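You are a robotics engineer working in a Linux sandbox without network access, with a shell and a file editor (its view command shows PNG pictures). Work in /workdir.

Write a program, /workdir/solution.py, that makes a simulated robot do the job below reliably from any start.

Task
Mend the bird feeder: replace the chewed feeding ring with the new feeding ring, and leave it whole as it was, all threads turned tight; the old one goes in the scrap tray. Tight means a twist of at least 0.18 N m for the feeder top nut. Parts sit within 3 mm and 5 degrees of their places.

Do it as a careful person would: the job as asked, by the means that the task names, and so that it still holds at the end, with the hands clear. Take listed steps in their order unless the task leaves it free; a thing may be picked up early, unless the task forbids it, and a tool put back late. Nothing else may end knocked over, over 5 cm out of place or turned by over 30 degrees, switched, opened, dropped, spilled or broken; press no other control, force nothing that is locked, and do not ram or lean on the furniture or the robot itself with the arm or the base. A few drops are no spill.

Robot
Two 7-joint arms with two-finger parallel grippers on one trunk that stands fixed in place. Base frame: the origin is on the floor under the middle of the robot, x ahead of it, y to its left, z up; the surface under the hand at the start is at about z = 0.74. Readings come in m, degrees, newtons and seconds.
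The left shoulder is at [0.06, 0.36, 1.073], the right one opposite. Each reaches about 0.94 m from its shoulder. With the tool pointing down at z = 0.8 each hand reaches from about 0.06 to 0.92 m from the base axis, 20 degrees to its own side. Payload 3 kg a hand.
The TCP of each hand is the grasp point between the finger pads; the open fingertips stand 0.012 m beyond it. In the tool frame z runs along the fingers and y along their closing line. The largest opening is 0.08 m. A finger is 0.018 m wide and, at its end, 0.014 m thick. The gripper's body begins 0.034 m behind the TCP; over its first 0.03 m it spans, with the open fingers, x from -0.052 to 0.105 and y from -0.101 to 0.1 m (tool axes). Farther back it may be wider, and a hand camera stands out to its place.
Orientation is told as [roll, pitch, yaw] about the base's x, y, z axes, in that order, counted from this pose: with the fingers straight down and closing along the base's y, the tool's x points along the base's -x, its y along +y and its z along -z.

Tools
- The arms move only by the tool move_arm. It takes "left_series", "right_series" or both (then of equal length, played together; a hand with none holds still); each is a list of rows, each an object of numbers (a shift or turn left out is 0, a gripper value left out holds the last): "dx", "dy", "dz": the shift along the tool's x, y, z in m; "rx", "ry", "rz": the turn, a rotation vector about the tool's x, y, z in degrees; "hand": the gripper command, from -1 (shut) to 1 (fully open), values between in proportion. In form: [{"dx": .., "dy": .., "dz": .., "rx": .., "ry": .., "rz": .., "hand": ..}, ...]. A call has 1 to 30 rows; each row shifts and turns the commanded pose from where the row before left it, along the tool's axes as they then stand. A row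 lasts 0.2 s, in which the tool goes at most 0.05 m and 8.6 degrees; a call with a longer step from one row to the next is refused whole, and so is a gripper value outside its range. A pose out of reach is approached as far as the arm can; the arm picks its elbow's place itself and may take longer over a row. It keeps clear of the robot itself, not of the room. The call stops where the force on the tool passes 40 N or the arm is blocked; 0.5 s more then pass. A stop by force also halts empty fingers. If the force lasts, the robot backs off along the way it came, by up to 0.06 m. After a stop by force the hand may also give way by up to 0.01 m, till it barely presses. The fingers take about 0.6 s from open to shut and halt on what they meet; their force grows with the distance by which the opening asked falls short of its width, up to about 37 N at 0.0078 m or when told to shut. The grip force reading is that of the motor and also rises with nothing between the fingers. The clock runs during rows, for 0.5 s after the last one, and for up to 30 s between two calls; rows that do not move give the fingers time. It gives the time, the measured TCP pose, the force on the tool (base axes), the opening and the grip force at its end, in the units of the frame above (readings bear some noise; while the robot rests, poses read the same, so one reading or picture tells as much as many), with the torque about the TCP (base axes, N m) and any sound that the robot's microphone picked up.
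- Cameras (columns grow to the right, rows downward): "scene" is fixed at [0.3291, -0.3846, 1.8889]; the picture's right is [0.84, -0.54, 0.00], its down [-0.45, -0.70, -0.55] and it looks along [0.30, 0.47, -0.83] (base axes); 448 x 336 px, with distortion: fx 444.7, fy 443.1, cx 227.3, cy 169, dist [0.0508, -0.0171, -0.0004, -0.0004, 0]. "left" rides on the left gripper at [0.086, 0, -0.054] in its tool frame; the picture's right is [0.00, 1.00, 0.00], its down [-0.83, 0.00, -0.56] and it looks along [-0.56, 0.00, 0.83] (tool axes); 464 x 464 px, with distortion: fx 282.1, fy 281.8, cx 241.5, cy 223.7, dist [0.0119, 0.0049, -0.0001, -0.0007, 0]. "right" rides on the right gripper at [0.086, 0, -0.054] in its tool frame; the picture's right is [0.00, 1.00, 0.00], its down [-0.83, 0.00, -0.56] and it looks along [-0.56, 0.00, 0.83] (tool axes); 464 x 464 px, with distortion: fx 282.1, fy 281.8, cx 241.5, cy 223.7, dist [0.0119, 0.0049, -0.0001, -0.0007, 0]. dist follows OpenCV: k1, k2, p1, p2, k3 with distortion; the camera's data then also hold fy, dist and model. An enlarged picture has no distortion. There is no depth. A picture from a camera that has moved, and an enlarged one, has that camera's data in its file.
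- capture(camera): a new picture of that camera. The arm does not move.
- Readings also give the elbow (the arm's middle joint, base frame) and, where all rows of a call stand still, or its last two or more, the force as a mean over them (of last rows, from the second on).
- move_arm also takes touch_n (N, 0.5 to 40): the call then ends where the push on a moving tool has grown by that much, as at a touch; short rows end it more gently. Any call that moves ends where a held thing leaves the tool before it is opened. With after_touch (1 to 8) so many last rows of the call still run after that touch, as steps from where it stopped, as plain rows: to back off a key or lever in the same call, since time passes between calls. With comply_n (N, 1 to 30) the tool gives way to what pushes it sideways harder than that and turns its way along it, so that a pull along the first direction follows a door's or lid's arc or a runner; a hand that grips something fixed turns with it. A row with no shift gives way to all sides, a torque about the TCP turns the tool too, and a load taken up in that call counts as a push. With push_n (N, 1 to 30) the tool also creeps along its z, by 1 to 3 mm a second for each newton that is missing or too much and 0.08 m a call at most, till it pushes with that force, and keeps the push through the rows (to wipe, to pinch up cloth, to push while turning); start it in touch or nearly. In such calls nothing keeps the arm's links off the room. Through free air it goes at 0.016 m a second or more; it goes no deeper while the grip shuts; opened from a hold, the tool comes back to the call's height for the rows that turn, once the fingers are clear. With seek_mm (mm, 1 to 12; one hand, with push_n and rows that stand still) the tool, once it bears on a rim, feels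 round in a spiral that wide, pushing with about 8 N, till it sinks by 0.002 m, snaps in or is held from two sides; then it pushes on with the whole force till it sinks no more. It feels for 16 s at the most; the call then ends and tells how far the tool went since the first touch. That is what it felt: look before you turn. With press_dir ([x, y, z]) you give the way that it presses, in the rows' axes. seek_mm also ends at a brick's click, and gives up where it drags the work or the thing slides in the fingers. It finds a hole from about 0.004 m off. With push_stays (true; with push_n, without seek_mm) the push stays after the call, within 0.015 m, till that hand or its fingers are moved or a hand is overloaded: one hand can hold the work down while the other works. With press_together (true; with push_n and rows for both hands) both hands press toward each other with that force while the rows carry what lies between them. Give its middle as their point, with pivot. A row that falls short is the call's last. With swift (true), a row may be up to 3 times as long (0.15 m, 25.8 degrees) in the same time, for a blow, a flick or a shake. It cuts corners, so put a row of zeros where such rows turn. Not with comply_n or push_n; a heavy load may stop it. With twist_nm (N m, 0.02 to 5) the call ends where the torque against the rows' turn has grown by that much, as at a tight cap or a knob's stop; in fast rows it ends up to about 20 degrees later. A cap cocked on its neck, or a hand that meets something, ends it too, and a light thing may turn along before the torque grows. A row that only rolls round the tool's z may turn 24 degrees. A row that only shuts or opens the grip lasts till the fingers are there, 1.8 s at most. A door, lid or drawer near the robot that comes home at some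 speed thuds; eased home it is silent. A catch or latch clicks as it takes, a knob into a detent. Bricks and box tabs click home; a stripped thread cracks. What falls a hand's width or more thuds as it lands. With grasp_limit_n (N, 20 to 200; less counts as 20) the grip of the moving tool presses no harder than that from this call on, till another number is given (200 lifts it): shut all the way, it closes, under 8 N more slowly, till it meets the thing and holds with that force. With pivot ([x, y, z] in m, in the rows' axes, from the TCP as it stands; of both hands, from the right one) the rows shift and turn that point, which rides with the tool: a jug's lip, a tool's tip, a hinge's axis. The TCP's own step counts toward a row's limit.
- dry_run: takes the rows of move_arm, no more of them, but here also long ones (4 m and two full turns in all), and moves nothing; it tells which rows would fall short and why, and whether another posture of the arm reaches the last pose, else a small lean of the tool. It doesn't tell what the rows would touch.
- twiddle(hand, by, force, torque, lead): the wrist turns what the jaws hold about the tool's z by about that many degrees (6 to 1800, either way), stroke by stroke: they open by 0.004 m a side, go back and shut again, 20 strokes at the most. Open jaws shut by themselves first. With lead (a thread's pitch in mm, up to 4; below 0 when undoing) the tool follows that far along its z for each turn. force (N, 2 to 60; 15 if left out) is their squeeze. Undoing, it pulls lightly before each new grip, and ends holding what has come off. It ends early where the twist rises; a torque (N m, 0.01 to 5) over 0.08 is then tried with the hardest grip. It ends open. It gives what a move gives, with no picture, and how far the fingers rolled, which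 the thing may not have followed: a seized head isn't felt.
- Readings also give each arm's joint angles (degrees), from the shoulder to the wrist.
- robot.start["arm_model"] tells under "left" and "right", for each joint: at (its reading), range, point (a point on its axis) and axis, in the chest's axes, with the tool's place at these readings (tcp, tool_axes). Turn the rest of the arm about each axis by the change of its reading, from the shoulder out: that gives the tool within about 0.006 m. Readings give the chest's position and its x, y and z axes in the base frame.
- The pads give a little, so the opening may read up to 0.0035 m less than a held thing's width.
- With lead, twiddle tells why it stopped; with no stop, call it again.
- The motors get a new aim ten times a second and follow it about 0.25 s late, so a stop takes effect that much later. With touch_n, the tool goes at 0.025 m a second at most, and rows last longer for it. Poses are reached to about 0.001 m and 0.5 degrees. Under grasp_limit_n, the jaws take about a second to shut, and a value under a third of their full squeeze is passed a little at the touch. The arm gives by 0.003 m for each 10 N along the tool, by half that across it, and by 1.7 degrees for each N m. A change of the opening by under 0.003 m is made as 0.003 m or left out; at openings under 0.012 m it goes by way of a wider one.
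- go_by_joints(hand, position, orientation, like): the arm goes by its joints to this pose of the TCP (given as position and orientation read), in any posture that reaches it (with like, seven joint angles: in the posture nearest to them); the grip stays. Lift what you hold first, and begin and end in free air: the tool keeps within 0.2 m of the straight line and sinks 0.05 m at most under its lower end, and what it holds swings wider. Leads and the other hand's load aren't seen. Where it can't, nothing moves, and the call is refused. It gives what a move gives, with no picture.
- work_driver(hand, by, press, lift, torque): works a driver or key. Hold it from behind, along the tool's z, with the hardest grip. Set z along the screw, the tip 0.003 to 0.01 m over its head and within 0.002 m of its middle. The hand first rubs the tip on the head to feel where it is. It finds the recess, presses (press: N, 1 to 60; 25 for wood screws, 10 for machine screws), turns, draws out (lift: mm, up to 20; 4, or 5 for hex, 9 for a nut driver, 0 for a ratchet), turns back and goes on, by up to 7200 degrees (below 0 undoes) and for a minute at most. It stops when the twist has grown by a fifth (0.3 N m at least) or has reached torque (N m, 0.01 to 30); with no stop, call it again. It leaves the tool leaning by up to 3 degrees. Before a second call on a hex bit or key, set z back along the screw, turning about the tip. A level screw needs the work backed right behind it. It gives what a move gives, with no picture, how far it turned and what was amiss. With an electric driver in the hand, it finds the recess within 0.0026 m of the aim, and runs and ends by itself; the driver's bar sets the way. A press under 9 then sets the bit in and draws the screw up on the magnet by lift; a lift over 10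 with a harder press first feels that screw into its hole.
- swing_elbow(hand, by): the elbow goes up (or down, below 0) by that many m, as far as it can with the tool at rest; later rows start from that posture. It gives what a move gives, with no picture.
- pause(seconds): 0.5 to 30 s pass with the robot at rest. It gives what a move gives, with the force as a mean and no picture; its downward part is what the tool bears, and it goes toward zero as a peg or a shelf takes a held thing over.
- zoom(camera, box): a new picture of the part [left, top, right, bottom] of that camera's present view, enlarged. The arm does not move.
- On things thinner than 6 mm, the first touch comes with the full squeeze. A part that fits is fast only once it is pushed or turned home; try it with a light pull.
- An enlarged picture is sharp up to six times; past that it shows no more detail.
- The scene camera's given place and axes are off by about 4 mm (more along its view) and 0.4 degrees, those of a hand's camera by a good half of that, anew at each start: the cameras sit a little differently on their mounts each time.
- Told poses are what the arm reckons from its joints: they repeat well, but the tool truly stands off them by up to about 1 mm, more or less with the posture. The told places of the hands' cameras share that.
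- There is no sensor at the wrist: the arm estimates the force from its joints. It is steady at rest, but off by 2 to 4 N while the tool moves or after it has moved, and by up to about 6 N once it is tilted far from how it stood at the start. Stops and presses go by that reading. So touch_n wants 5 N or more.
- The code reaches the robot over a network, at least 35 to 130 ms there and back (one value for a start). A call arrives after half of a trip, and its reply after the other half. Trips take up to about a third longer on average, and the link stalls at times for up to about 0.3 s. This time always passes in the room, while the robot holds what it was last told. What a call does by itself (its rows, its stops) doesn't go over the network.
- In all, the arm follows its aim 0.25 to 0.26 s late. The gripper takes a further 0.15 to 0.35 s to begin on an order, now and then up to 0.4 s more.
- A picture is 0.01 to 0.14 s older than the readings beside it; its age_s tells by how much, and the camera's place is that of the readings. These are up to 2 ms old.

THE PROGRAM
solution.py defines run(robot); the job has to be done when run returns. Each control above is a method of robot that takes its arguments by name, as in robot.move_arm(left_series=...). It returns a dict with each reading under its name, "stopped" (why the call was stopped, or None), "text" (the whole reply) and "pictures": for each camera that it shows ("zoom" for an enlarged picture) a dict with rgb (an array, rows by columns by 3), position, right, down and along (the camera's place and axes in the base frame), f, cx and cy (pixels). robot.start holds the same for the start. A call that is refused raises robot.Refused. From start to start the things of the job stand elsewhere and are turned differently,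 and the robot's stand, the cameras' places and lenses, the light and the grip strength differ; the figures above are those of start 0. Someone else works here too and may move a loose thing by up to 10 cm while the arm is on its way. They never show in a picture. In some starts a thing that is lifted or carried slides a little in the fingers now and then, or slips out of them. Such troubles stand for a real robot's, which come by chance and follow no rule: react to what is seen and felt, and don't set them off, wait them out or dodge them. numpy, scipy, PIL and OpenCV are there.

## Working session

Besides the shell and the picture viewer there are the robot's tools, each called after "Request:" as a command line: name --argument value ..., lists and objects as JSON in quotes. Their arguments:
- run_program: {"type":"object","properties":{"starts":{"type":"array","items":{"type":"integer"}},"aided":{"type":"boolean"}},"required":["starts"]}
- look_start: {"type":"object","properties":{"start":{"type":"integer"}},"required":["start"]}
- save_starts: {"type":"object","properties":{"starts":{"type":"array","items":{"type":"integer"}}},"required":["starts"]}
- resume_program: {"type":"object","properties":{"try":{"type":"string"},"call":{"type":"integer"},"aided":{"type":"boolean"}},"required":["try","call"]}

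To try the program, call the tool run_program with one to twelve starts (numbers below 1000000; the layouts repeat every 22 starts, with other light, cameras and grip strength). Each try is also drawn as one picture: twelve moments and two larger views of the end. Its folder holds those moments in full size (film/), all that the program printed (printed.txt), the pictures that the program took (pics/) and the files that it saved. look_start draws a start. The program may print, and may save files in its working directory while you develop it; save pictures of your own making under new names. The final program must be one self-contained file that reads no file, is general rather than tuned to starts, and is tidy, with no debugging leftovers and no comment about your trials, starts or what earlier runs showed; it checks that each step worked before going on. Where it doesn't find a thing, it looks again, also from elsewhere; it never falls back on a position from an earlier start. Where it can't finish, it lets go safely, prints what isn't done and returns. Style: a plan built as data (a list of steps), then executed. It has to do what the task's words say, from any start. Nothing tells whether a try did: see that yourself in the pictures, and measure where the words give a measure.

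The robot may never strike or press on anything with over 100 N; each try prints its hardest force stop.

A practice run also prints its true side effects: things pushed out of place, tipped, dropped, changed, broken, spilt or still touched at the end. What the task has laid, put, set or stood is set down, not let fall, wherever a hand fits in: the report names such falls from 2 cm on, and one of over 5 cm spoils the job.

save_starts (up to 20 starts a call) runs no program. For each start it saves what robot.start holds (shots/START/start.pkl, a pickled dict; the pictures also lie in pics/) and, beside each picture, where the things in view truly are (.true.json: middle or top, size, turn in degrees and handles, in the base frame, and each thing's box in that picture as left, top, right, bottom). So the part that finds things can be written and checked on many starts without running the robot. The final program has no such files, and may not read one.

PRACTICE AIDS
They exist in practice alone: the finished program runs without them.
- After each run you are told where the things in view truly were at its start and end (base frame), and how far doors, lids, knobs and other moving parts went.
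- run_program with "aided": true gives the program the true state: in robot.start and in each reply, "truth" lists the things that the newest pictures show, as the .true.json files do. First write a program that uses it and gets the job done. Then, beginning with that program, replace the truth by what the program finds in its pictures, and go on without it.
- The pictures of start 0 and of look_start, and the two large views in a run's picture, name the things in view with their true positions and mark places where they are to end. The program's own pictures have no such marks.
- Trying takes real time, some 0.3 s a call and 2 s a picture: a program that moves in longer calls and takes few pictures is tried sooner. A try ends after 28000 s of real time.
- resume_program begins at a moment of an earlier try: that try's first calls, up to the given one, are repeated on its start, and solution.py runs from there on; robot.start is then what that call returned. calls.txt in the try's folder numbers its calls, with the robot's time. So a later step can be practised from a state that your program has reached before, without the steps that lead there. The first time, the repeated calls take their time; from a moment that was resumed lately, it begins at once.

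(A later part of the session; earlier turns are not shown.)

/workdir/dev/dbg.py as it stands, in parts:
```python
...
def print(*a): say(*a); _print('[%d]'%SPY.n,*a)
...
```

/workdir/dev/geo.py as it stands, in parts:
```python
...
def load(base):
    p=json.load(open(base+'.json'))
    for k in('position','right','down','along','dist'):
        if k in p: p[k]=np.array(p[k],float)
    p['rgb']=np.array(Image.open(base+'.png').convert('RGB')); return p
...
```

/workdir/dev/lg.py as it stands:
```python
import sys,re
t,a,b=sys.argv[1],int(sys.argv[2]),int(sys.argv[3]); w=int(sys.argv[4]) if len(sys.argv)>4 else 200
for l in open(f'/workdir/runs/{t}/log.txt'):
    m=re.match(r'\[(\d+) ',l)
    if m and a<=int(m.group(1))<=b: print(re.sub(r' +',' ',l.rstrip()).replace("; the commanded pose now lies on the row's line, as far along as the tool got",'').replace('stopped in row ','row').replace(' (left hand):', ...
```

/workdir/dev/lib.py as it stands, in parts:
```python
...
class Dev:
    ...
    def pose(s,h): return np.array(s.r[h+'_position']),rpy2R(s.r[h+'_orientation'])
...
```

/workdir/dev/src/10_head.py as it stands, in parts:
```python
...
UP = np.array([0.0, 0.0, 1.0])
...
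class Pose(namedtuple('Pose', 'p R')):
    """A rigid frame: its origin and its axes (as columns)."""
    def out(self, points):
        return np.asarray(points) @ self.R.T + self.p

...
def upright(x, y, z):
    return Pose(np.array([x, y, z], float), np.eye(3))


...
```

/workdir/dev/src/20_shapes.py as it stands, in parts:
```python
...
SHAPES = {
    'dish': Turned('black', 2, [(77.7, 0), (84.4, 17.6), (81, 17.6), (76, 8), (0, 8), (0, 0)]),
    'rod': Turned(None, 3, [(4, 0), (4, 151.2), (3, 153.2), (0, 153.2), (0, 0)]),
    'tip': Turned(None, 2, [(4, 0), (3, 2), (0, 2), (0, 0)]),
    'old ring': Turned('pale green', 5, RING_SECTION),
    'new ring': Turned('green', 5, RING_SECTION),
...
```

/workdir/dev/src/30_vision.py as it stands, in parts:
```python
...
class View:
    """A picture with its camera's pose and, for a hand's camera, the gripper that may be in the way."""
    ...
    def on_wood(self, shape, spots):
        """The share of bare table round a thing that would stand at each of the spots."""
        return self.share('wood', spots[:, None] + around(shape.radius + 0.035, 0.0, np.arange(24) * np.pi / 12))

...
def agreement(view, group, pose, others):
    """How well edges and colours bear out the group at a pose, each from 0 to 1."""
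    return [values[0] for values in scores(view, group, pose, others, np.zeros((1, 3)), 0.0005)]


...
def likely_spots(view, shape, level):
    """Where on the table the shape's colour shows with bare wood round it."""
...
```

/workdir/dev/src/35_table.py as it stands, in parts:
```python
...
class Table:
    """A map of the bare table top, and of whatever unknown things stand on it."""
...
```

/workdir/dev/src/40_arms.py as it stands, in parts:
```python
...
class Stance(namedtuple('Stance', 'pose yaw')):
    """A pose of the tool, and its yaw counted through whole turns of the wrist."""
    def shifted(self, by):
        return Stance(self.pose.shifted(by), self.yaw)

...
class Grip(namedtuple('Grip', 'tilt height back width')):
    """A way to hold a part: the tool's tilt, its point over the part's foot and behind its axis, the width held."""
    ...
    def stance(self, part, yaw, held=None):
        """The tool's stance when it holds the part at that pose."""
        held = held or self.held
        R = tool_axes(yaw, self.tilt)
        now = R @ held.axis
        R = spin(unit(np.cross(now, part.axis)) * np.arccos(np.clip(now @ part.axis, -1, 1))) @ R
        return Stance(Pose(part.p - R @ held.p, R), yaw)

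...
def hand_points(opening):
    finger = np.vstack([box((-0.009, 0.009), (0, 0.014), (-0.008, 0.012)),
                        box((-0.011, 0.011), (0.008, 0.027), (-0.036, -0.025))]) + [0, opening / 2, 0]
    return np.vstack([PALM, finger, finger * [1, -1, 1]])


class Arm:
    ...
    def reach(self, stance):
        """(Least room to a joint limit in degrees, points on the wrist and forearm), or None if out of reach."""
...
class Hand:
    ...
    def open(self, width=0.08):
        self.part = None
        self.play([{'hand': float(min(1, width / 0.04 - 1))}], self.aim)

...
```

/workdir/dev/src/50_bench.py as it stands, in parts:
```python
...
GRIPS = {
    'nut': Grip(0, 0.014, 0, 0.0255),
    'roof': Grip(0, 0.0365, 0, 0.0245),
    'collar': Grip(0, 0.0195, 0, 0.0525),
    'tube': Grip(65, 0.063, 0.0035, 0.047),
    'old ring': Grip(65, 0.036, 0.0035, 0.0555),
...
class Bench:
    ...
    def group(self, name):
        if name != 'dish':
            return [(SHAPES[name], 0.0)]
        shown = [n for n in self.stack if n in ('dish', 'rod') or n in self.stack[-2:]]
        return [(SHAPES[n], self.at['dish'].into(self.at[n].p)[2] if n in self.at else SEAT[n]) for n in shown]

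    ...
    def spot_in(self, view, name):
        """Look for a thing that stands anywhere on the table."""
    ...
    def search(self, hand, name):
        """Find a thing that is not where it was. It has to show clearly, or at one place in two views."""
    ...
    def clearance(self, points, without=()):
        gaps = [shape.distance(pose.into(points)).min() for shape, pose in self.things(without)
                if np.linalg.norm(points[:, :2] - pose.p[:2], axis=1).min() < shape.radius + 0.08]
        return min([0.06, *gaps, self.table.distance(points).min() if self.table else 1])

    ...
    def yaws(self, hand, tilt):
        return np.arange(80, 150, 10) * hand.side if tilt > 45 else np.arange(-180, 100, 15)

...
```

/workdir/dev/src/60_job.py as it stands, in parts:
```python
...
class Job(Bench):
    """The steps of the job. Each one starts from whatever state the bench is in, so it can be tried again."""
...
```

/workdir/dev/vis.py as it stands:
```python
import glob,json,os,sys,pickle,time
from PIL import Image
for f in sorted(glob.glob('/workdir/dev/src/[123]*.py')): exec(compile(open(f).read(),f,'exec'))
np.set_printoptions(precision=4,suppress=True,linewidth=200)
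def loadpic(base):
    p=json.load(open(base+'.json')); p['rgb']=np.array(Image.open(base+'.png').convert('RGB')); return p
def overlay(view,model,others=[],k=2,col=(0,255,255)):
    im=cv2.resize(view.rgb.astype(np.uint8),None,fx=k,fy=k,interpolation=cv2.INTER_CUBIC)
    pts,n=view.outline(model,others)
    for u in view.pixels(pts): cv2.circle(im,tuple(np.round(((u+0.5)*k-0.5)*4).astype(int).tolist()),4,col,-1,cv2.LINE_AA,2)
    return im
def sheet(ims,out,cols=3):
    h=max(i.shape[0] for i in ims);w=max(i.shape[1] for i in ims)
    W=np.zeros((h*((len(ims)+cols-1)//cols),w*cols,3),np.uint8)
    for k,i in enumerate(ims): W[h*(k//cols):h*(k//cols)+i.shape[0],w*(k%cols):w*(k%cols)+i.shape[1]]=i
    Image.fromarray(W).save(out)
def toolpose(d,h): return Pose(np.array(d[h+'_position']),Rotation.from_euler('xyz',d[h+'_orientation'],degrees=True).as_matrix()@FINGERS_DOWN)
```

View /workdir/runs/022_start10/film.png

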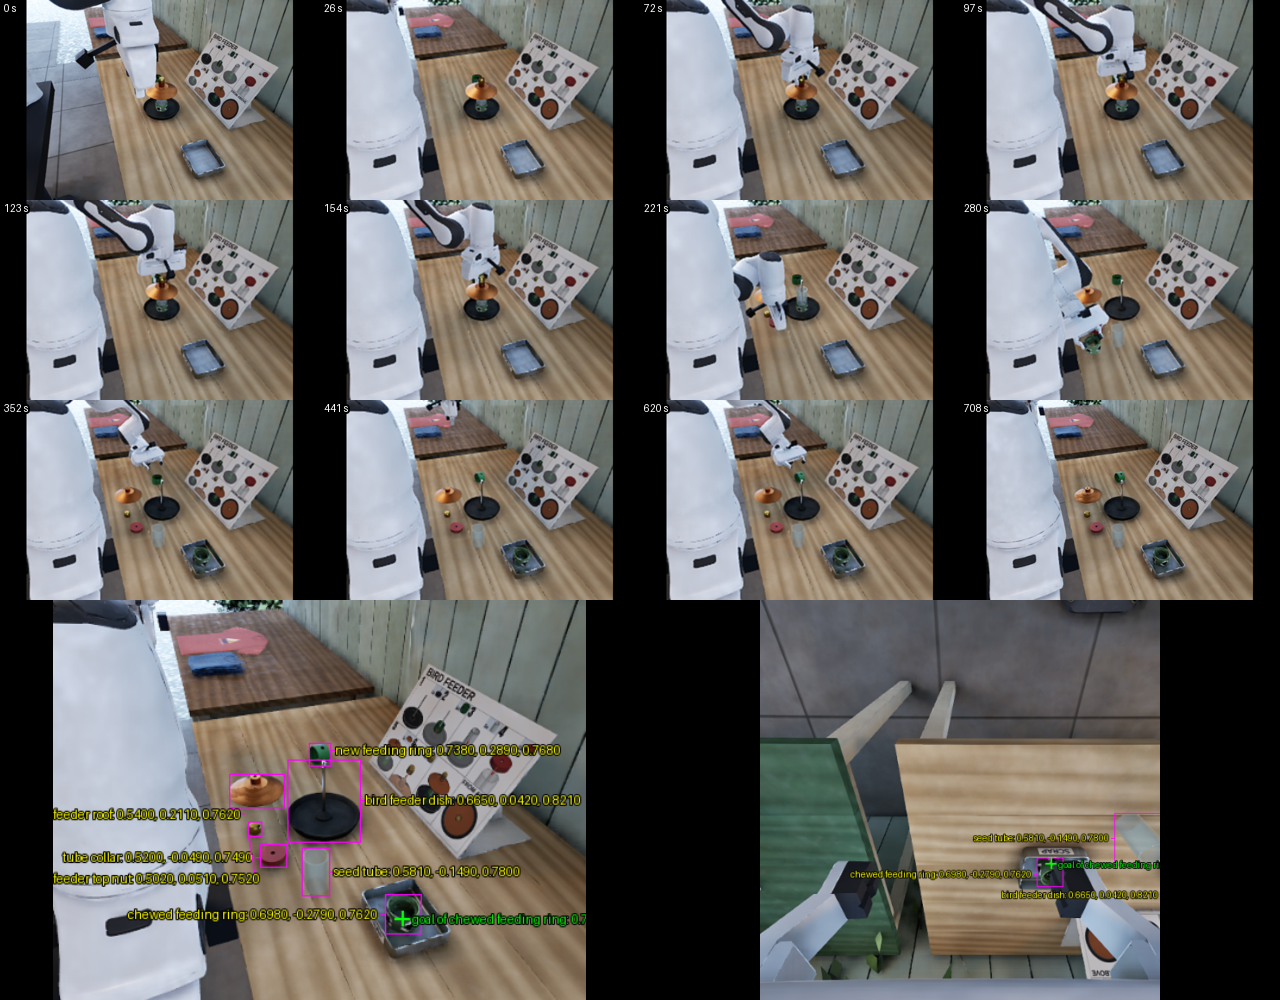

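```bash
cd /workdir/dev; python lg.py 022_start18 160 220 200; echo; python lg.py 022_start21 250 275 260
```

```text
[163 289s] seen old ring [ 0.4995 -0.2112 0.7395] lean 0.6 0.79/0.78 err [-1.4 1. -0.5] tilt 0 yaw -179.0
[163 289s] STEP put the chewed ring in the scrap tray cpu 25
[172 311s] calib old ring [ 1.3897 -0.4544 -3.268 ] [0.047 0.09 0.5508] [0.75 0.78 0.81 0.83] [ 0.5011 -0.2118 0.7397] lean 0.0 err [ 0.1 0.2 -0.3] tilt 0 yaw -179.0
[174 317s] seen old ring [ 0.5013 -0.2117 0.7396] lean 0.3 0.73/0.89 err [ 0.3 0.2 -0.4] tilt 0 yaw -179.0
[176 321s] mv r [ 0.5014 -0.2114 0.7657] yaw 0 d [ 0.2 -0. 0.1] F [ 0.6 -0.1 -0.6] T [ 0.08 0.1 -0.04] w 0.08 {'touch_n': 9}
[178 325s] mv r [ 0.5014 -0.2111 0.7775] yaw 0 d [ 0.2 0.3 -0.1] F [-0.7 -0.2 0. ] T [ 0.05 -0.01 -0.07] w 0.0552 {'touch_n': 12}
[179 325s] held old ring off [-0. -0.7 0.2] tilt 0.2 0.70/0.69 err [ 0.4 -0.9 -0.3] tilt 0 yaw -180.0
[180 326s] mv r [ 0.5019 -0.2114 0.8862] yaw 0 d [-274.6 -31.9 -53.6] F [-0.8 0.3 0.4] T [ 0. -0.01 0.01] w 0.031 row4 the held thing left the tool;
[180 326s] Trouble: the old ring slipped out of the fingers.
[183 329s] found old ring [ 0.504 -0.216 0.7387] lean 0.0 (array([0.78]),) err [ 0. -0. -1.3] tilt 0 yaw -179.0
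[185 332s] seen old ring [ 0.5042 -0.216 0.7395] lean 0.3 0.76/0.84 err [ 0.1 -0.1 -0.5] tilt 0 yaw -179.0
[187 336s] mv r [ 0.5044 -0.2162 0.7652] yaw 0 d [-0.5 -0.2 -0.5] F [ 1.3 -0.6 0.7] T [ 0.06 0.29 -0.11] w 0.08 {'touch_n': 9}
[189 339s] mv r [ 0.5039 -0.2164 0.7781] yaw 0 d [-1. -0.4 0.4] F [-0.4 -1.7 -0.5] T [ 0.17 0.09 -0.04] w 0.0552 {'touch_n': 12}
[190 339s] held old ring off [-0.4 -0.6 0.3] tilt 0.2 0.66/0.72 err [-0.6 -1. -0.6] tilt 0 yaw -180.0
[191 342s] mv r [ 0.6187 -0.2008 0.9401] yaw 0 d [-157.8 -21.3 0.3] F [ 0.5 -0.8 -1.1] T [ 0.18 0.21 -0.06] w 0.0 row9 the held thing left the tool;
[191 342s] Trouble: the old ring slipped out of the fingers.
[198 350s] found old ring [ 0.5169 -0.2715 0.7381] lean 0.0 (array([0.4 , 1.54]),) err [-0.1 0.5 -1.9] tilt 180 yaw 102.0
[200 355s] seen old ring [ 0.5176 -0.2719 0.7395] lean 0.2 0.46/0.84 err [ 0.5 -0. -0.5] tilt 180 yaw 102.0
[202 358s] mv r [ 0.5178 -0.2718 0.7656] yaw -0 d [0.2 0.2 0.4] F [ 0. -0.2 0.3] T [0.15 0.1 0.12] w 0.08 {'touch_n': 9}
[204 362s] mv r [ 0.5176 -0.2717 0.7775] yaw -0 d [0. 0.3 0.3] F [-0.3 -1.2 -1.4] T [ 0.23 -0.04 0.02] w 0.056 {'touch_n': 12}
[205 362s] held old ring off [-0.6 -0.3 -0.3] tilt 0.2 0.39/0.69 0.24/0.72 0.21/0.72 err [-0.1 -0. -0.8] tilt 180 yaw 102.0
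[207 366s] seen tray [ 0.7495 -0.1807 0.7371] lean 0.8 0.91/0.81 err [-0.3 -0.8 -2.9] tilt 0 yaw -90.0
[209 368s] held old ring off [-0.3 -0.6 -0.3] tilt 0.2 0.41/0.71 0.22/0.63 err [ 0.1 -0. -1.1] tilt 180 yaw 102.0
[210 370s] mv r [ 0.7497 -0.1802 0.7785] yaw -0 d [ 0.1 -0.1 0.5] F [ 0.2 -0.4 -0.4] T [0.12 0.18 0.08] w 0.056 {'touch_n': 8}
[211 372s] mv r [ 0.7509 -0.1802 0.7698] yaw -0 d [ 1.3 -0.1 9.2] F [ 0.4 -1.6 0.2] T [0.2 0.19 0.08] w 0.056 {'touch_n': 6} row8 TOUCH
[211 372s] lowered old ring [ 1.1 -0.1 -0.3]
[215 376s] seen old ring [ 0.7497 -0.179 0.7434] lean 0.4 0.47/0.80 err [-0.4 0.9 -0.6] tilt 180 yaw 102.0 (stale)
[216 381s] STEP put the new ring on cpu 33
[216 381s] Trouble: no hand can get at the new ring.
[216 381s] Trouble: no hand can get at the new ring.
[216 381s] Trouble: no hand can get at the new ring.
[216 381s] Trouble: no hand can get at the new ring.
[218 383s] Not done: put the new ring on; put the tube on; put the collar on; put the roof on; screw the nut on tight; check the feeder.

[250 445s] mv l [0.66 0.1327 0.8784] yaw 0 d [-1.4 1.1 1. ] F [-1.6 0.6 1.9] T [-0.1 -0.24 -0.05] w 0.0528 {'touch_n': 9}
[251 447s] mv l [0.6608 0.1319 0.8698] yaw 0 d [ 0.8 -0.8 8.4] F [-0.2 0.2 0.5] T [-0.05 -0.06 0. ] w 0.0528 {'touch_n': 7} row9 TOUCH
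[251 447s] lowered collar [ 0.5 -0.2 -0.6]
[255 451s] seen collar [0.6605 0.1328 0.85 ] lean 0.1 0.93/1.00 err [-0.5 1.8 0. ] tilt 0 yaw -67.0
[255 451s] seated collar [ 0.3 -0.3 -0.5] 0.0
[255 451s] STEP put the roof on cpu 31
[257 454s] seen roof [ 0.5603 -0.0501 0.7399] lean 0.1 0.90/1.00 err [ 0.4 1.9 -0.1] tilt 0 yaw -67.0
[259 458s] mv l [ 0.5606 -0.0505 0.7757] yaw 0 d [-0.6 0.2 -0.9] F [-1.7 -0.2 0.7] T [-0.03 -0.24 -0.04] w 0.0798 {'touch_n': 9}
[260 459s] mv l [ 0.5605 -0.0509 0.7771] yaw -0 d [-0.7 -0.2 0.5] F [-0.5 0.9 2. ] T [-0.17 0.06 -0.23] w 0.0259 row1 the force on the tool passed its limit at 40 N (the readings are from after the stop);
[260 459s] Trouble: the left arm was stopped: row1 the force on the tool passed its limit at 40 N (the readings are from after the stop); the commanded pose is now the measured one.
[264 463s] seen roof [ 0.561 -0.0492 0.7401] lean 0.2 0.89/1.00 err [1.1 1.7 0.1] tilt 0 yaw -67.0
[266 467s] mv l [ 0.5607 -0.0493 0.7774] yaw 0 d [-0.7 0.1 0.5] F [-0.9 -0.1 0.6] T [ 0.04 -0.14 -0.06] w 0.0798 {'touch_n': 9}
[268 470s] mv l [ 0.5612 -0.0497 0.7888] yaw 0 d [-0.2 -0.3 -0.1] F [-1.5 0.1 -1.4] T [ 0.06 -0.22 -0.26] w 0.0259 {'touch_n': 12}
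[269 470s] held roof off [ 0.1 0.8 -1.2] tilt 0.3 0.86/1.00 err [0.2 1.3 0.1] tilt 0 yaw -67.0
[271 475s] held roof off [ 0.1 1. -1.2] tilt 0.2 0.81/0.95 err [ 0.2 1.9 -0.3] tilt 0 yaw -67.0
[272 475s] seen tip [0.6601 0.133 0.8997] lean 0.0 0.82/1.00 err [0.1 2. 0.1] tilt 0 yaw -68.0
[274 479s] mv l [0.6603 0.1323 0.9503] yaw -0 d [-0.2 -0.3 -0.1] F [-0.7 0.3 -0.2] T [ 0.07 -0.19 -0.1 ] w 0.0259 {'touch_n': 9}
```

```bash
cd /workdir/dev; python lg.py 022_start13 80 90 200; echo; python lg.py 022_start17 0 30 200; echo;  python lg.py 022_start19 258 281 200; cat ../runs/022_start19/calls.txt | sed -n 265,272p | cut -c1-600
```

```text
[86 159s] mv l [0.5335 0.2081 0.9257] yaw 90 d [-0.5 -0.2 -0.2] F [-0.7 -0.1 -1.9] T [-0.05 -0.02 -0.15] w 0.0268 {'touch_n': 6}
[88 160s] held nut off [1. 0.2 1. ] tilt 0.5 0.57/0.64 0.56/0.63 err [0. 0.2 1.5] tilt 0 yaw 53.0
[88 160s] STEP put the nut aside cpu 19
[88 160s] spot nut [0.4 0.13 0.7411]
[88 160s] spot nut [0.44 0.33 0.7411]
[88 160s] spot nut [0.48 0.05 0.7411]
[88 160s] Trouble: the nut could not be set down.
[88 160s] spot nut [0.4 0.13 0.7411]
[88 160s] spot nut [0.44 0.33 0.7411]
[88 160s] spot nut [0.48 0.05 0.7411]
[88 160s] Trouble: the nut could not be set down.
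[88 160s] spot nut [0.4 0.13 0.7411]
[88 160s] spot nut [0.44 0.33 0.7411]
[88 160s] spot nut [0.48 0.05 0.7411]
[88 160s] Trouble: the nut could not be set down.
[88 160s] spot nut [0.4 0.13 0.7411]
[88 160s] spot nut [0.44 0.33 0.7411]
[88 160s] spot nut [0.48 0.05 0.7411]
[88 160s] Trouble: the nut could not be set down.
[88 160s] spot nut [0.4 0.13 0.7411]
[88 160s] spot nut [0.44 0.33 0.7411]
[88 160s] spot nut [0.48 0.05 0.7411]
[88 160s] The left hand could not be drawn back: the nut could not be set down.
[89 164s] Not done: put the nut aside; take the roof off; take the collar off; get the new ring ready; take the tube off; take the chewed ring off; put the chewed ring in the scrap tray; put the new r

[0 0s] STEP find the things cpu 0
[22 25s] found dish [ 0.9171 -0.0978 0.74 ] lean 0.0 (6, np.float64(0.1)) err [ 393.1 -142.8 -0.4] tilt 0 yaw -124.0
[22 25s] found new ring [0.6554 0.3414 0.7371] lean 1.4 (4, np.float64(0.005)) err [ 2.8 -2.4 -2.9] tilt 0 yaw -99.0
[22 25s] found tray [ 0.649 -0.2325 0.7388] lean 1.4 (6, np.float64(0.022)) err [-0.6 -2.5 -1.2] tilt 0 yaw -90.0 (stale)
[22 25s] STEP check the camera on the feeder cpu 15
[22 25s] Trouble: the left hand cannot get round the roof.
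[22 25s] Trouble: the left hand cannot get round the roof.
[22 25s] Trouble: the left hand cannot get round the roof.
[22 25s] Trouble: the left hand cannot get round the roof.
[24 41s] Not done: check the camera on the feeder; unscrew the nut; put the nut aside; take the roof off; take the collar off; get the new ring ready; take the tube off; take the chewed ring off; put 

[259 440s] seen collar [0.7295 0.1214 0.8508] lean 0.1 0.93/1.00 err [-0.4 0.4 0.8] tilt 0 yaw -146.0
[259 440s] seated collar [ 0.3 -0.4 -0.8] 0.0
[259 440s] STEP put the roof on cpu 32
[261 443s] seen roof [0.5407 0.0292 0.7407] lean 0.1 0.87/0.97 err [-0.3 0.3 0.7] tilt 0 yaw -85.0
[263 446s] mv l [0.5401 0.0289 0.7763] yaw -0 d [ 0.2 0.3 -0.4] F [0.9 1.1 0.2] T [-0.19 0.33 0.14] w 0.08 {'touch_n': 9}
[265 449s] mv l [0.5399 0.0291 0.7884] yaw -0 d [-0. 0.5 -0.3] F [ 2. 1.3 -0.9] T [-0.12 0.35 0.05] w 0.024 {'touch_n': 12}
[266 449s] held roof off [1.5 0.4 0.1] tilt 0.4 0.82/0.95 err [-0.8 0.6 1. ] tilt 0 yaw -89.0
[267 454s] mv l [0.7991 0.0992 1.0418] yaw -15 d [-6.1 -1.7 80. ] F [0.9 0.8 0.7] T [-0.02 0.13 0.06] w 0.024
[267 454s] Trouble: the left arm does not reach.
[268 455s] mv l [0.8002 0.1 1.0415] yaw -15 d [-5. -0.9 79.7] F [0.5 0.3 0.5] T [0.04 0.12 0.08] w 0.024
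[268 455s] Trouble: the left arm does not reach.
[269 456s] mv l [0.8002 0.0998 1.0412] yaw -15 d [-5. -1.1 79.4] F [0.5 0.3 0.6] T [0.04 0.12 0.08] w 0.024
[269 456s] Trouble: the left arm does not reach.
[270 456s] mv l [0.8007 0.1007 1.0409] yaw -15 d [-4.5 -0.2 79.1] F [0.5 0.3 0.5] T [0.01 0.07 0.06] w 0.024
[270 456s] Trouble: the left arm does not reach.
[270 456s] spot roof [0.54 0.03 0.7405]
[272 461s] held roof off [1.6 0.3 0.4] tilt 0.4 0.83/0.95 err [-0.1 0.5 0.7] tilt 1 yaw -90.0
[273 463s] mv l [0.5388 0.0292 0.784 ] yaw -0 d [ 0.2 -0.4 -0.6] F [ 0.8 0.9 -0.3] T [-0.2 0.26 -0.03] w 0.024 {'touch_n': 8}
[274 465s] mv l [0.5391 0.029 0.7774] yaw -0 d [ 0.5 -0.6 9.2] F [0.2 1.6 0.2] T [-0.13 0.15 0.01] w 0.024 {'touch_n': 6} row7 TOUCH
[274 465s] lowered roof [ 0.6 -0.7 0.8]
[278 469s] seen roof [0.5407 0.029 0.7407] lean 0.1 0.87/1.00 err [-0.3 0.1 0.7] tilt 0 yaw -90.0
[281 475s] Not done: put the roof on; screw the nut on tight; check the feeder.
265 449.4 s move_arm
266 449.4 s zoom
267 453.7 s move_arm
268 454.8 s move_arm
269 455.6 s move_arm
270 456.4 s move_arm
271 460.6 s move_arm
272 460.6 s zoom
```

```bash
cd /workdir/dev; ls ../runs/022_start17 ../runs/022_start17/pics | head -60; cat mont.py t4.py; python mont.py /tmp/a.png 3 0.8 $(ls ../runs/022_start17/pics/*.png | head -9)
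```

```text
../runs/022_start17:
calls.txt
film
film.png
fits0.jpg
log.txt
map.png
pics
printed.txt
snaps.pkl
solution.py

../runs/022_start17/pics:
000_left.json
000_left.png
000_right.json
000_right.png
000_scene.json
000_scene.png
006_right.json
006_right.png
008_right.json
008_right.png
010_right.json
010_right.png
013_right.json
013_right.png
016_left.json
016_left.png
019_left.json
019_left.png
021_left.json
021_left.png
023_left.json
023_left.png
026_scene.json
026_scene.png
import sys
from PIL import Image, ImageDraw
def mont(files,out,cols=3,scale=1.0):
    ims=[Image.open(f).convert('RGB') for f in files]
    ims=[i.resize((int(i.width*scale),int(i.height*scale)),Image.LANCZOS) for i in ims]
    w=max(i.width for i in ims);h=max(i.height for i in ims)
    rows=(len(ims)+cols-1)//cols
    W=Image.new('RGB',(w*cols,h*rows))
    for k,(i,f) in enumerate(zip(ims,files)):
        ImageDraw.Draw(i).text((3,3),'/'.join(f.split('/')[-3:]).replace('/pics',''),fill=(255,255,0))
        W.paste(i,(w*(k%cols),h*(k//cols)))
    W.save(out)
if __name__=='__main__':
    mont(sys.argv[4:],sys.argv[1],int(sys.argv[2]),float(sys.argv[3]))
# rebuild the table map of tries offline
import glob,sys,pickle
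from vis import *
out=[]
for t in sys.argv[1:]:
    d='/workdir/runs/'+t; s=pickle.load(open(d+'/snaps.pkl','rb'))['check the camera on the feeder']
    at={k:Pose(np.array(p),np.array(R)) for k,(p,R) in s['at'].items()}
    fs=[f for f in sorted(glob.glob(d+'/pics/*_left.json')+glob.glob(d+'/pics/*_right.json')) if '/000' not in f][:8]
    views=[View(loadpic(f[:-5])) for f in fs]
    T=Table(0.74,views,[(SHAPES[k],p) for k,p in at.items()])
    im=np.zeros((*T.CELLS,3),np.uint8); im[T.to_edge>0]=(200,160,90); im[T.to_unknown==0]=(255,0,0)
    for k,p in at.items(): cv2.circle(im,tuple(int(v[0]) for v in T.cell(p.p[None])[::-1]),int(SHAPES[k].radius/T.CELL),(255,255,255))
    out.append(cv2.resize(im[::-1,::-1],None,fx=2,fy=2,interpolation=0))
sheet(out,'/tmp/a.png',3)
```

View /tmp/a.png

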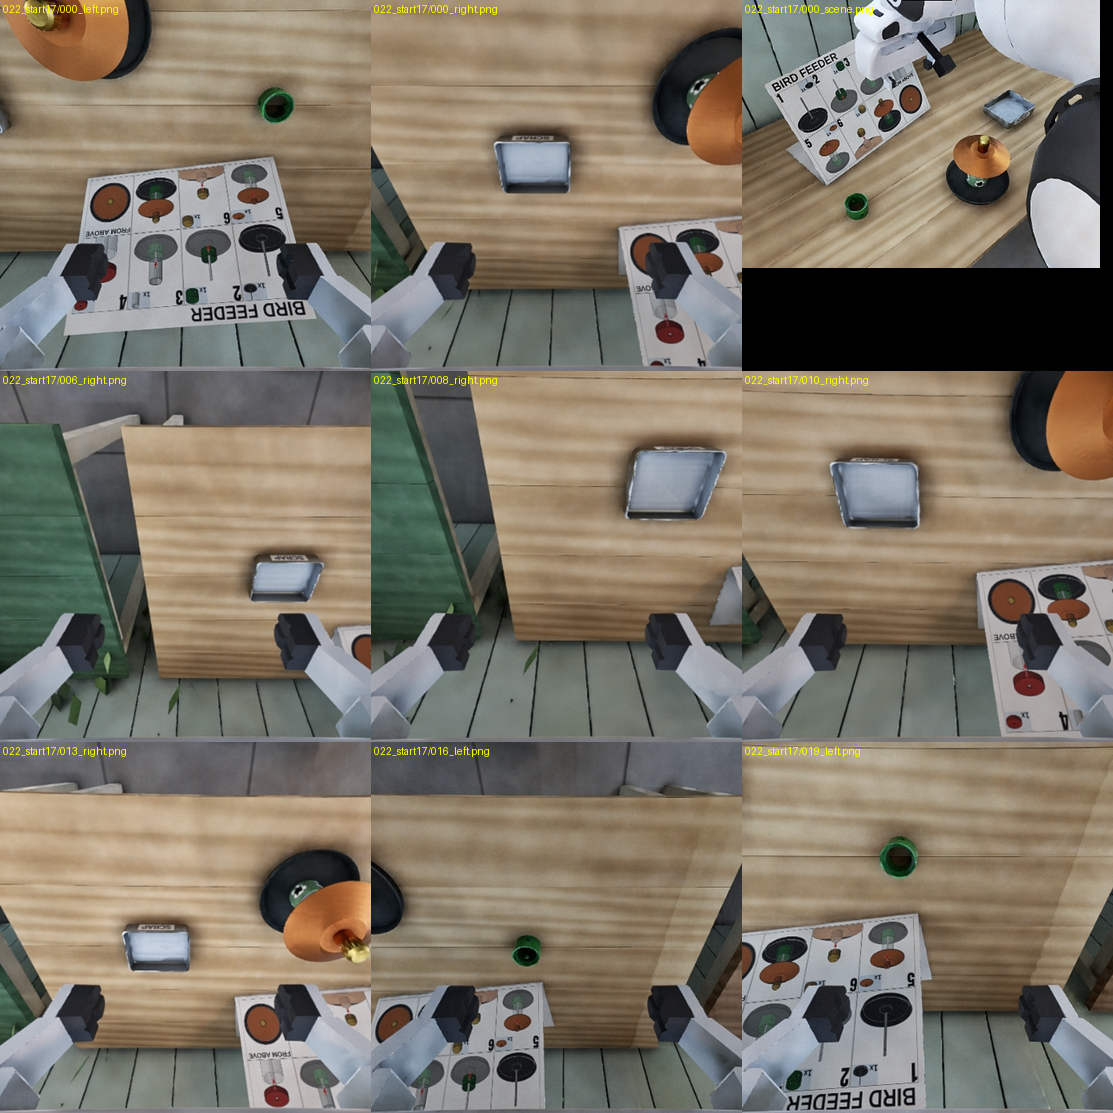

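```bash
cd /workdir/dev; cat vis.py; cat > t5.py <<'E'
# per-view survey detections
import glob,sys,pickle,re,json
from vis import *
import vis
def truth_of(n):
    T={}
    for f in glob.glob(f'/workdir/shots/{n%22}/pics/*.true.json'):
        j=json.load(open(f)); 
        for t in (j if isinstance(j,list) else j.get('things',j)): T[t['name']]=t
    return T
class B(Bench):
    def __init__(s): s.level=0.74; s.table=None; s.hands=[]; s.at={}; s.stack=['dish', 'rod', 'old ring', 'tube', 'collar', 'roof', 'nut']
for t in sys.argv[1:]:
    d='/workdir/runs/'+t; n=int(re.search(r'start(\d+)',t).group(1)); T=truth_of(n)
    fs=[f for f in sorted(glob.glob(d+'/pics/*.json')) if '/000' not in f][:9]
    views=[View(loadpic(f[:-5])) for f in fs]
    b=B(); print(t)
    for name,tn in (('dish','bird feeder dish'),):
        c=np.array(T[tn]['centre'] if 'centre' in T[tn] else T[tn]['middle'])
        for f,v in zip(fs,views):
            p=b.spot_in(v,name)
            true=upright(c[0],c[1],0.74)
            print('  ',f[-14:-5],p and np.round((p.p-c)[:2]*1000),p and np.round(agreement(v,b.group(name),p,[]),2),p and np.round(v.on_wood(SHAPES[name],p.p[None]),2),'spots',[np.round((s-c)[:2]*1000).tolist() for s in likely_spots(v,SHAPES[name],0.74)])
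E
time python t5.py 022_start17 022_start13 022_start19
```

```text
import glob,json,os,sys,pickle,time
from PIL import Image
for f in sorted(glob.glob('/workdir/dev/src/[123]*.py')): exec(compile(open(f).read(),f,'exec'))
np.set_printoptions(precision=4,suppress=True,linewidth=200)
def loadpic(base):
    p=json.load(open(base+'.json')); p['rgb']=np.array(Image.open(base+'.png').convert('RGB')); return p
def overlay(view,model,others=[],k=2,col=(0,255,255)):
    im=cv2.resize(view.rgb.astype(np.uint8),None,fx=k,fy=k,interpolation=cv2.INTER_CUBIC)
    pts,n=view.outline(model,others)
    for u in view.pixels(pts): cv2.circle(im,tuple(np.round(((u+0.5)*k-0.5)*4).astype(int).tolist()),4,col,-1,cv2.LINE_AA,2)
    return im
def sheet(ims,out,cols=3):
    h=max(i.shape[0] for i in ims);w=max(i.shape[1] for i in ims)
    W=np.zeros((h*((len(ims)+cols-1)//cols),w*cols,3),np.uint8)
    for k,i in enumerate(ims): W[h*(k//cols):h*(k//cols)+i.shape[0],w*(k%cols):w*(k%cols)+i.shape[1]]=i
    Image.fromarray(W).save(out)
def toolpose(d,h): return Pose(np.array(d[h+'_position']),Rotation.from_euler('xyz',d[h+'_orientation'],degrees=True).as_matrix()@FINGERS_DOWN)Traceback (most recent call last):
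  File "/workdir/dev/t5.py", line 11, in <module>
    class B(Bench):
            ^^^^^
NameError: name 'Bench' is not defined

real	0m0.384s
user	0m0.462s
sys	0m0.057s
```

```bash
cd /workdir/dev; sed -i 's#src/\[123\]\*.py#src/[1-6]*.py#' vis.py; echo 'def NOTE(*a): pass' >> vis.py; sed -i 's/as_matrix()@FINGERS_DOWN)def NOTE/as_matrix()@FINGERS_DOWN)\ndef NOTE/' vis.py; time python t5.py 022_start17 022_start13 022_start19
```

```text
022_start17
   006_right None None None spots [[364.0, -189.0], [-224.0, -333.0], [364.0, -609.0], [436.0, -609.0]]
   008_right None None None spots [[76.0, -633.0], [448.0, -633.0], [472.0, -153.0], [-32.0, -597.0]]
   010_right [ 362. -651.] [0.44 1.  ] [0.7] spots [[388.0, -633.0], [472.0, -117.0], [304.0, -597.0], [-56.0, -81.0]]
   013_right [ 2. -3.] [0.7  0.86] [0.95] spots [[376.0, -513.0], [352.0, 63.0], [-20.0, -21.0], [304.0, -501.0]]
   /016_left None None None spots [[460.0, 375.0], [460.0, 519.0], [472.0, 447.0], [-224.0, 195.0]]
   /019_left None None None spots [[472.0, 507.0], [472.0, 435.0], [472.0, 579.0], [472.0, 651.0]]
   /021_left [ 121. -274.] [0.45 0.86] [1.] spots [[460.0, -393.0], [124.0, -249.0], [436.0, 543.0], [448.0, -321.0]]
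   /023_left None None None spots [[-224.0, 87.0], [-224.0, 159.0], [-224.0, 15.0], [340.0, -177.0]]
   026_scene None None None spots [[64.0, -621.0], [472.0, 483.0], [340.0, -585.0], [424.0, -585.0]]
022_start13
   006_right None None None spots [[379.0, -795.0], [259.0, -795.0], [367.0, -327.0], [91.0, -795.0]]
   008_right None None None spots [[67.0, -795.0], [403.0, -795.0], [139.0, -795.0], [-17.0, -795.0]]
   010_right [ 321. -817.] [0.35 1.  ] [0.71] spots [[427.0, -795.0], [343.0, -795.0], [319.0, -267.0], [271.0, -759.0]]
   013_right [1. 0.] [0.94 1.  ] [1.] spots [[-5.0, -27.0], [379.0, -687.0], [367.0, -63.0], [451.0, -711.0]]
   /016_left [-0.  0.] [0.75 0.87] [0.71] spots [[-17.0, 21.0], [127.0, 21.0], [307.0, -75.0], [343.0, 489.0]]
   /019_left None None None spots [[415.0, 69.0], [115.0, 33.0], [451.0, -3.0], [463.0, 129.0]]
   /021_left None None None spots [[463.0, 177.0], [91.0, -27.0], [55.0, -375.0], [79.0, -99.0]]
   /023_left [  51. -447.] [0.51 0.85] [1.] spots [[367.0, 237.0], [67.0, -411.0], [271.0, -327.0], [295.0, 201.0]]
   026_scene None None None spots [[-197.0, -495.0], [-137.0, -231.0], [-137.0, -303.0], [-137.0, -147.0]]
022_start19
   006_right None None None spots [[193.0, -242.0], [157.0, -614.0], [241.0, -602.0], [109.0, -278.0]]
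   008_right None None None spots [[253.0, -614.0], [181.0, -578.0], [-11.0, -578.0], [85.0, -578.0]]
   010_right [-1. -3.] [0.74 0.82] [0.94] spots [[-83.0, -602.0], [-83.0, 46.0], [-11.0, -26.0], [-11.0, -602.0]]
   013_right None None None spots [[-23.0, -26.0], [-263.0, -614.0], [-143.0, -602.0], [109.0, -542.0]]
   /016_left None None None spots [[-383.0, 70.0], [-35.0, 22.0], [-407.0, 190.0], [133.0, 574.0]]
   /019_left [-1.  2.] [0.73 0.85] [1.] spots [[-23.0, 22.0], [-47.0, -50.0], [241.0, -62.0], [265.0, 538.0]]
   /021_left [-1.  1.] [0.74 0.87] [0.83] spots [[37.0, 382.0], [265.0, -242.0], [-23.0, -2.0], [253.0, 310.0]]
   /023_left [-2.  2.] [0.68 0.83] [0.87] spots [[-383.0, -62.0], [-395.0, 10.0], [-23.0, 22.0], [-383.0, -134.0]]
   026_scene [-3.  9.] [0.62 0.97] [0.86] spots [[-395.0, -218.0], [-23.0, -26.0], [-131.0, 22.0], [-347.0, -314.0]]
real	0m11.182s
user	0m11.104s
sys	0m0.316s
```

```bash
cd /workdir/dev; grep -E "STEP|spot|found" ../runs/022_start18/log.txt | cut -c1-150; cat > t6.py <<'E'
import sys
from vis import *
def restore(t,title):
    snaps=pickle.load(open(f'/workdir/runs/{t}/snaps.pkl','rb')); S=snaps[[k for k in snaps if title in k][0]]
    class R: start=S['start']; Refused=Exception
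    job=Job(R)
    job.at={k:Pose(np.array(p),np.array(R)) for k,(p,R) in S['at'].items()}; job.stack=S['stack']; job.level=S['level']
    job.table=Table.__new__(Table); job.table.__dict__.update(S['table'])
    job.hands=[next(h for h in job.hands if h.name==d['name']) for d in S['hands']]
    for h,d in zip(job.hands,S['hands']):
        h.part=d['part']; h.grip=d['grip'] and Grip(*d['grip']); h.held=d['held'] and Pose(*d['held']); h.mount_error=d['me'] and Pose(*d['me'])
        h.aim=h.stance=Stance(Pose(*d['aim']),d['yaw']); h.pose=h.aim.pose
    return job
E
python - <<'E'
from t6 import *
for title in ('new ring ready','tube off','put the new ring on'):
    j=restore('022_start18',title); h=j.hands[0]; n='new ring'; g=GRIPS[n]
    print(title,{k:v.p.round(3).tolist() for k,v in j.at.items()})
    for yaw in j.yaws(h,65):
        s=g.stance(j.at[n],yaw); pts=hand_points(0.08); r=h.arm.reach(s)
        print(yaw,round(j.clearance(s.pose.out(pts),[n]),3),r and (round(r[0]),round(j.clearance(r[1]),3),round(r[1][:,2].min()-j.level,3)),bool(h.arm.reach(s.shifted(UP*0.2))))
E
```

```text
[0 0s] STEP find the things cpu 0
[22 26s] found dish [0.6811 0.1292 0.7393] lean 0.0 (8, np.float64(0.052)) err [-2.9 -0.8 -1.1] tilt 0 yaw -159.0
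[22 26s] found new ring [0.8487 0.1962 0.7386] lean 1.5 (6, np.float64(0.018)) err [-1.  -3.4 -1.4] tilt 0 yaw -112.0
[22 26s] found tray [ 0.7465 -0.1795  0.7388] lean 0.0 (5, np.float64(0.016)) err [-3.5  0.5 -1.2] tilt 0 yaw -90.0 (stale)
[22 26s] STEP check the camera on the feeder cpu 14
[30 55s] STEP unscrew the nut cpu 17
[83 164s] STEP put the nut aside cpu 19
[83 164s]  spot nut [0.52   0.13   0.7398]
[91 177s] STEP take the roof off cpu 19
[101 190s]  spot roof [ 0.56   -0.03    0.7398]
[109 203s] STEP take the collar off cpu 21
[119 216s]  spot collar [0.54   0.23   0.7398]
[127 228s] STEP get the new ring ready cpu 22
[127 228s] STEP take the tube off cpu 22
[137 247s]  spot tube [0.7    0.33   0.7398]
[145 259s] STEP take the chewed ring off cpu 23
[155 275s]  spot old ring [ 0.5    -0.21    0.7398]
[163 289s] STEP put the chewed ring in the scrap tray cpu 25
[183 329s] found old ring [ 0.504  -0.216   0.7387] lean 0.0 (array([0.78]),) err [ 0.  -0.  -1.3] tilt 0 yaw -179.0
[198 350s] found old ring [ 0.5169 -0.2715  0.7381] lean 0.0 (array([0.4 , 1.54]),) err [-0.1  0.5 -1.9] tilt 180 yaw 102.0
[216 381s] STEP put the new ring on cpu 33
new ring ready {'rod': [0.682, 0.131, 0.749], 'old ring': [0.682, 0.131, 0.749], 'tube': [0.682, 0.131, 0.777], 'collar': [0.539, 0.229, 0.74], 'roof': [0.559, -0.031, 0.74], 'nut': [0.52, 0.129, 0.74], 'dish': [0.682, 0.131, 0.741], 'new ring': [0.849, 0.196, 0.739], 'tray': [0.747, -0.18, 0.739]}
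80 0.0 None False
90 0.005 None True
100 0.01 (20, 0.06, np.float64(0.045)) True
110 0.017 (27, 0.06, np.float64(0.054)) True
120 0.015 (30, 0.06, np.float64(0.063)) True
130 0.015 (31, 0.06, np.float64(0.077)) True
140 0.015 (29, np.float64(0.04), np.float64(0.1)) True
tube off {'rod': [0.682, 0.131, 0.749], 'old ring': [0.682, 0.131, 0.749], 'tube': [0.682, 0.131, 0.777], 'collar': [0.539, 0.229, 0.74], 'roof': [0.559, -0.031, 0.74], 'nut': [0.52, 0.129, 0.74], 'dish': [0.682, 0.131, 0.741], 'new ring': [0.849, 0.196, 0.739], 'tray': [0.747, -0.18, 0.739]}
80 0.0 None False
90 0.005 None True
100 0.01 (20, 0.06, np.float64(0.045)) True
110 0.017 (27, 0.06, np.float64(0.054)) True
120 0.015 (30, 0.06, np.float64(0.063)) True
130 0.015 (31, 0.06, np.float64(0.077)) True
140 0.015 (29, np.float64(0.04), np.float64(0.1)) True
put the new ring on {'rod': [0.681, 0.131, 0.748], 'old ring': [0.75, -0.179, 0.743], 'tube': [0.7, 0.33, 0.74], 'collar': [0.539, 0.229, 0.74], 'roof': [0.559, -0.031, 0.74], 'nut': [0.52, 0.129, 0.74], 'dish': [0.681, 0.131, 0.74], 'new ring': [0.849, 0.196, 0.739], 'tray': [0.75, -0.181, 0.737]}
80 0.0 None False
90 0.005 None True
100 0.01 (20, np.float64(0.0), np.float64(0.045)) True
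110 0.017 (27, np.float64(0.0), np.float64(0.054)) True
120 0.008 (30, np.float64(0.002), np.float64(0.063)) True
130 0.0 (31, np.float64(0.024), np.float64(0.077)) True
140 0.0 (29, np.float64(0.043), np.float64(0.1)) True
```

```bash
cd /workdir/dev; ls ../runs | tr '\n' ' '; cat lib.py | head -80; cat e14.py; cat mk.sh
```

```text
003_start1 004_start20 005_start20 006_start20 007_start20 008_start14 008_start4 008_start5 008_start9 009_start20 010_start20 011_start20 012_start20 013_start20 014_start20 015_start20 016_start14 016_start4 016_start5 016_start9 017_start14 017_start5 017_start9 018_start0 018_start18 019_start3 019_start6 020_start6 021_start0 021_start1 021_start10 021_start11 021_start12 021_start2 021_start7 021_start8 022_start10 022_start12 022_start13 022_start15 022_start16 022_start17 022_start18 022_start19 022_start20 022_start21 import numpy as np, cv2
from scipy.spatial.transform import Rotation as Rot
np.set_printoptions(precision=4,suppress=True,linewidth=200)
R0=np.diag([-1.,1.,-1.])
def rpy2R(o): return Rot.from_euler('xyz',o,degrees=True).as_matrix()@R0
def R2rpy(R): return Rot.from_matrix(R@R0).as_euler('xyz',degrees=True)
def toolR(yaw,tilt=0):
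    "tilt>0: camera side goes up"
    return Rot.from_euler('z',yaw,degrees=True).as_matrix()@Rot.from_euler('y',tilt,degrees=True).as_matrix()@R0
def proj(p,X):
    d=np.array(X)-p['position']; z=d@p['along']
    return p['cx']+p['f']*(d@p['right'])/z, p['cy']+p.get('fy',p['f'])*(d@p['down'])/z, z
class Dev:
    def __init__(s,robot):
        s.robot=robot; s.r=dict(robot.start); s.truth={}; s.upd(robot.start)
    def upd(s,r):
        s.last=r
        for k,v in r.items():
            if k not in('pictures','truth'): s.r[k]=v
        for t in r.get('truth',[]) or []: s.truth[t['name']]=t
        return r
    def pose(s,h): return np.array(s.r[h+'_position']),rpy2R(s.r[h+'_orientation'])
    def show(s,h,tag=''):
        r=s.r
        print(tag,'t=%.1f'%r['clock'],h,r[h+'_position'],r[h+'_orientation'],'F',r[h+'_contact_force'],'T',r[h+'_wrist_torque'],'w',r[h+'_gripper_width'],r[h+'_grip_force'],'q',r[h+'_joint angles'],'STOP:%s'%s.last['stopped'] if s.last.get('stopped') else '')
    def rows(s,p0,Ra,p1,Rb,step=0.04,ang=8.0):
        rv=Rot.from_matrix(Ra.T@Rb).as_rotvec()
        n=int(max(1,np.ceil(np.linalg.norm(p1-p0)/step),np.ceil(np.degrees(np.linalg.norm(rv))/ang)))
        out=[];R=Ra
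        for i in range(n):
            d=R.T@(p1-p0)/n; r=np.degrees(rv)/n
            out.append(dict(dx=float(d[0]),dy=float(d[1]),dz=float(d[2]),rx=float(r[0]),ry=float(r[1]),rz=float(r[2])))
            R=R@Rot.from_rotvec(rv/n).as_matrix()
        return out
    def call(s,h,rows,**kw):
        return s.upd(s.robot.move_arm(**{h+'_series':rows},**kw))
    def go(s,h,p,R=None,step=0.04,ang=8.0,hand=None,**kw):
        p0,Ra=s.pose(h); R=Ra if R is None else R
        rows=s.rows(p0,Ra,np.array(p,float),R,step,ang)
        if hand is not None: rows[0]['hand']=hand
        for i in range(0,len(rows),30):
            r=s.call(h,rows[i:i+30],**kw)
            if r['stopped']: break
        s.show(h,'go %s'%np.array(p))
        return r
    def grip(s,h,v,**kw):
        r=s.call(h,[dict(hand=v)],**kw); s.show(h,'grip'); return r
    def cap(s,c):
        return s.upd(s.robot.capture(camera=c))['pictures'][c]
    def zoom(s,c,pic,X,size):
        u,v,z=proj(pic,X); h=size/z*pic['f']/2
        H,W=pic['rgb'].shape[:2]
        box=[int(max(0,u-h)),int(max(0,v-h)),int(min(W,u+h)),int(min(H,v+h))]
        return s.upd(s.robot.zoom(camera=c,box=box))['pictures']['zoom']
    def tell(s,*names):
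        for n,t in s.truth.items():
            if not names or any(a in n for a in names): print('   ',n,t.get('centre'),t['size'],'yaw',t['yaw'],'tilt',t.get('tilt'),t.get('foot_top_z'))
def extra(r):
    return [l for l in r['text'].split('\n') if not l.startswith(('left_','right_','chest','clock'))]
def rel(d,tag):
    d.cap('left'); a=d.truth['new feeding ring']; b=d.truth['bird feeder dish']; r=d.r
    v=np.array(a['centre'])-b['centre']
    print('%-10s ring'%tag,a['centre'],'tilt',a['tilt'],'yaw',a['yaw'],'| dish',b['centre'],'tilt',b['tilt'],'yaw',b['yaw'],'| dist %.4f ang %.0f'%(np.linalg.norm(v),np.degrees(np.arctan2(v[1],v[0]))-b['yaw']),'F',r['left_contact_force'],'T',r['left_wrist_torque'],'w',r['left_gripper_width'],d.last.get('stopped') or '')
def run(robot):
    d=Dev(robot); d.show=lambda *a:None; h='left'
    c=np.array(d.truth['new feeding ring']['centre'])
    d.go(h,[c[0]+0.02,c[1]+0.05,1.0],toolR(-45,0)); d.upd(robot.pause(seconds=5))
    d.go(h,[c[0],c[1]+0.06,0.9],toolR(-88,-35)); rel(d,'look')
    c=np.array(d.truth['new feeding ring']['centre']); f=np.array(d.truth['bird feeder dish']['centre'])
    u=(c-f)*[1,1,0]; u/=np.linalg.norm(u); yaw=np.degrees(np.arctan2(u[1],u[0]))
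    ax=u*np.sin(np.radians(20))+np.array([0,0,np.cos(np.radians(20))]); t=np.cross([0,0,1],u); rad=np.cross(t,ax)
    g=c+ax*0.008; R=toolR(yaw-180,-33)
    d.go(h,g-R[:,2]*0.05,R); d.go(h,g,R,step=0.005,touch_n=8); rel(d,'at'); d.grip(h,-1); rel(d,'grip')
    lift=0.006
    def to(axis,deg):
        Q=Rot.from_rotvec(axis*np.radians(deg)).as_matrix()
        r=d.go(h,c+ax*lift+Q@(g-c),Q@R,step=0.003,ang=4)
        if r['stopped']: print(r['stopped'])
        return d.r['left_gripper_width']>0.05
    to(ax,0); rel(d,'lift')
    for name,axis,amp in (('rad',rad,10),('twist',ax,20),('tan',t,10)):
        for k in range(3):
            for s in (1,-1):
                ok=to(axis,s*amp); rel(d,'%s %d'%(name,s))
                if not ok: return
        to(axis,0); rel(d,'mid')
        lift+=0.003
    lift=0.03; to(ax,0); rel(d,'up')
#!/bin/bash
cat /workdir/dev/lib.py "$@" > /workdir/solution.py
```

Request:
look_start --start 5

```text
clock: 0.0
left_position: [0.4271, 0.2952, 1.0447]
left_orientation: [0.0, 0.0, 0.0]
left_contact_force: [0.2, 0.2, -0.3]
left_wrist_torque: [-0.01, -0.01, 0.0]
left_gripper_width: 0.08
left_grip_force: 0.1
left_joint angles: [4.9, -29.5, 4.9, 152.0, 2.8, 57.5, 7.6]
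left_elbow: [-0.0248, 0.3599, 1.3881]
right_position: [0.4829, -0.0434, 1.0359]
right_orientation: [0.0, 0.0, 0.1]
right_contact_force: [0.0, 0.0, -0.1]
right_wrist_torque: [-0.01, -0.01, 0.0]
right_gripper_width: 0.08
right_grip_force: 0.0
right_joint angles: [33.1, -1.1, 3.7, 125.4, 0.1, 55.7, 36.7]
right_elbow: [0.1209, -0.3139, 1.3912]
chest position: [-0.0001, 0.0001, 1.0729]
chest axes: [[1.0, 0.0, 0.0], [0.0, 1.0, 0.0], [0.0, 0.0, 1.0]]
pictures: runs/023_start5/pics/000_scene.png, runs/023_start5/pics/000_right.png, runs/023_start5/pics/000_left.png
```

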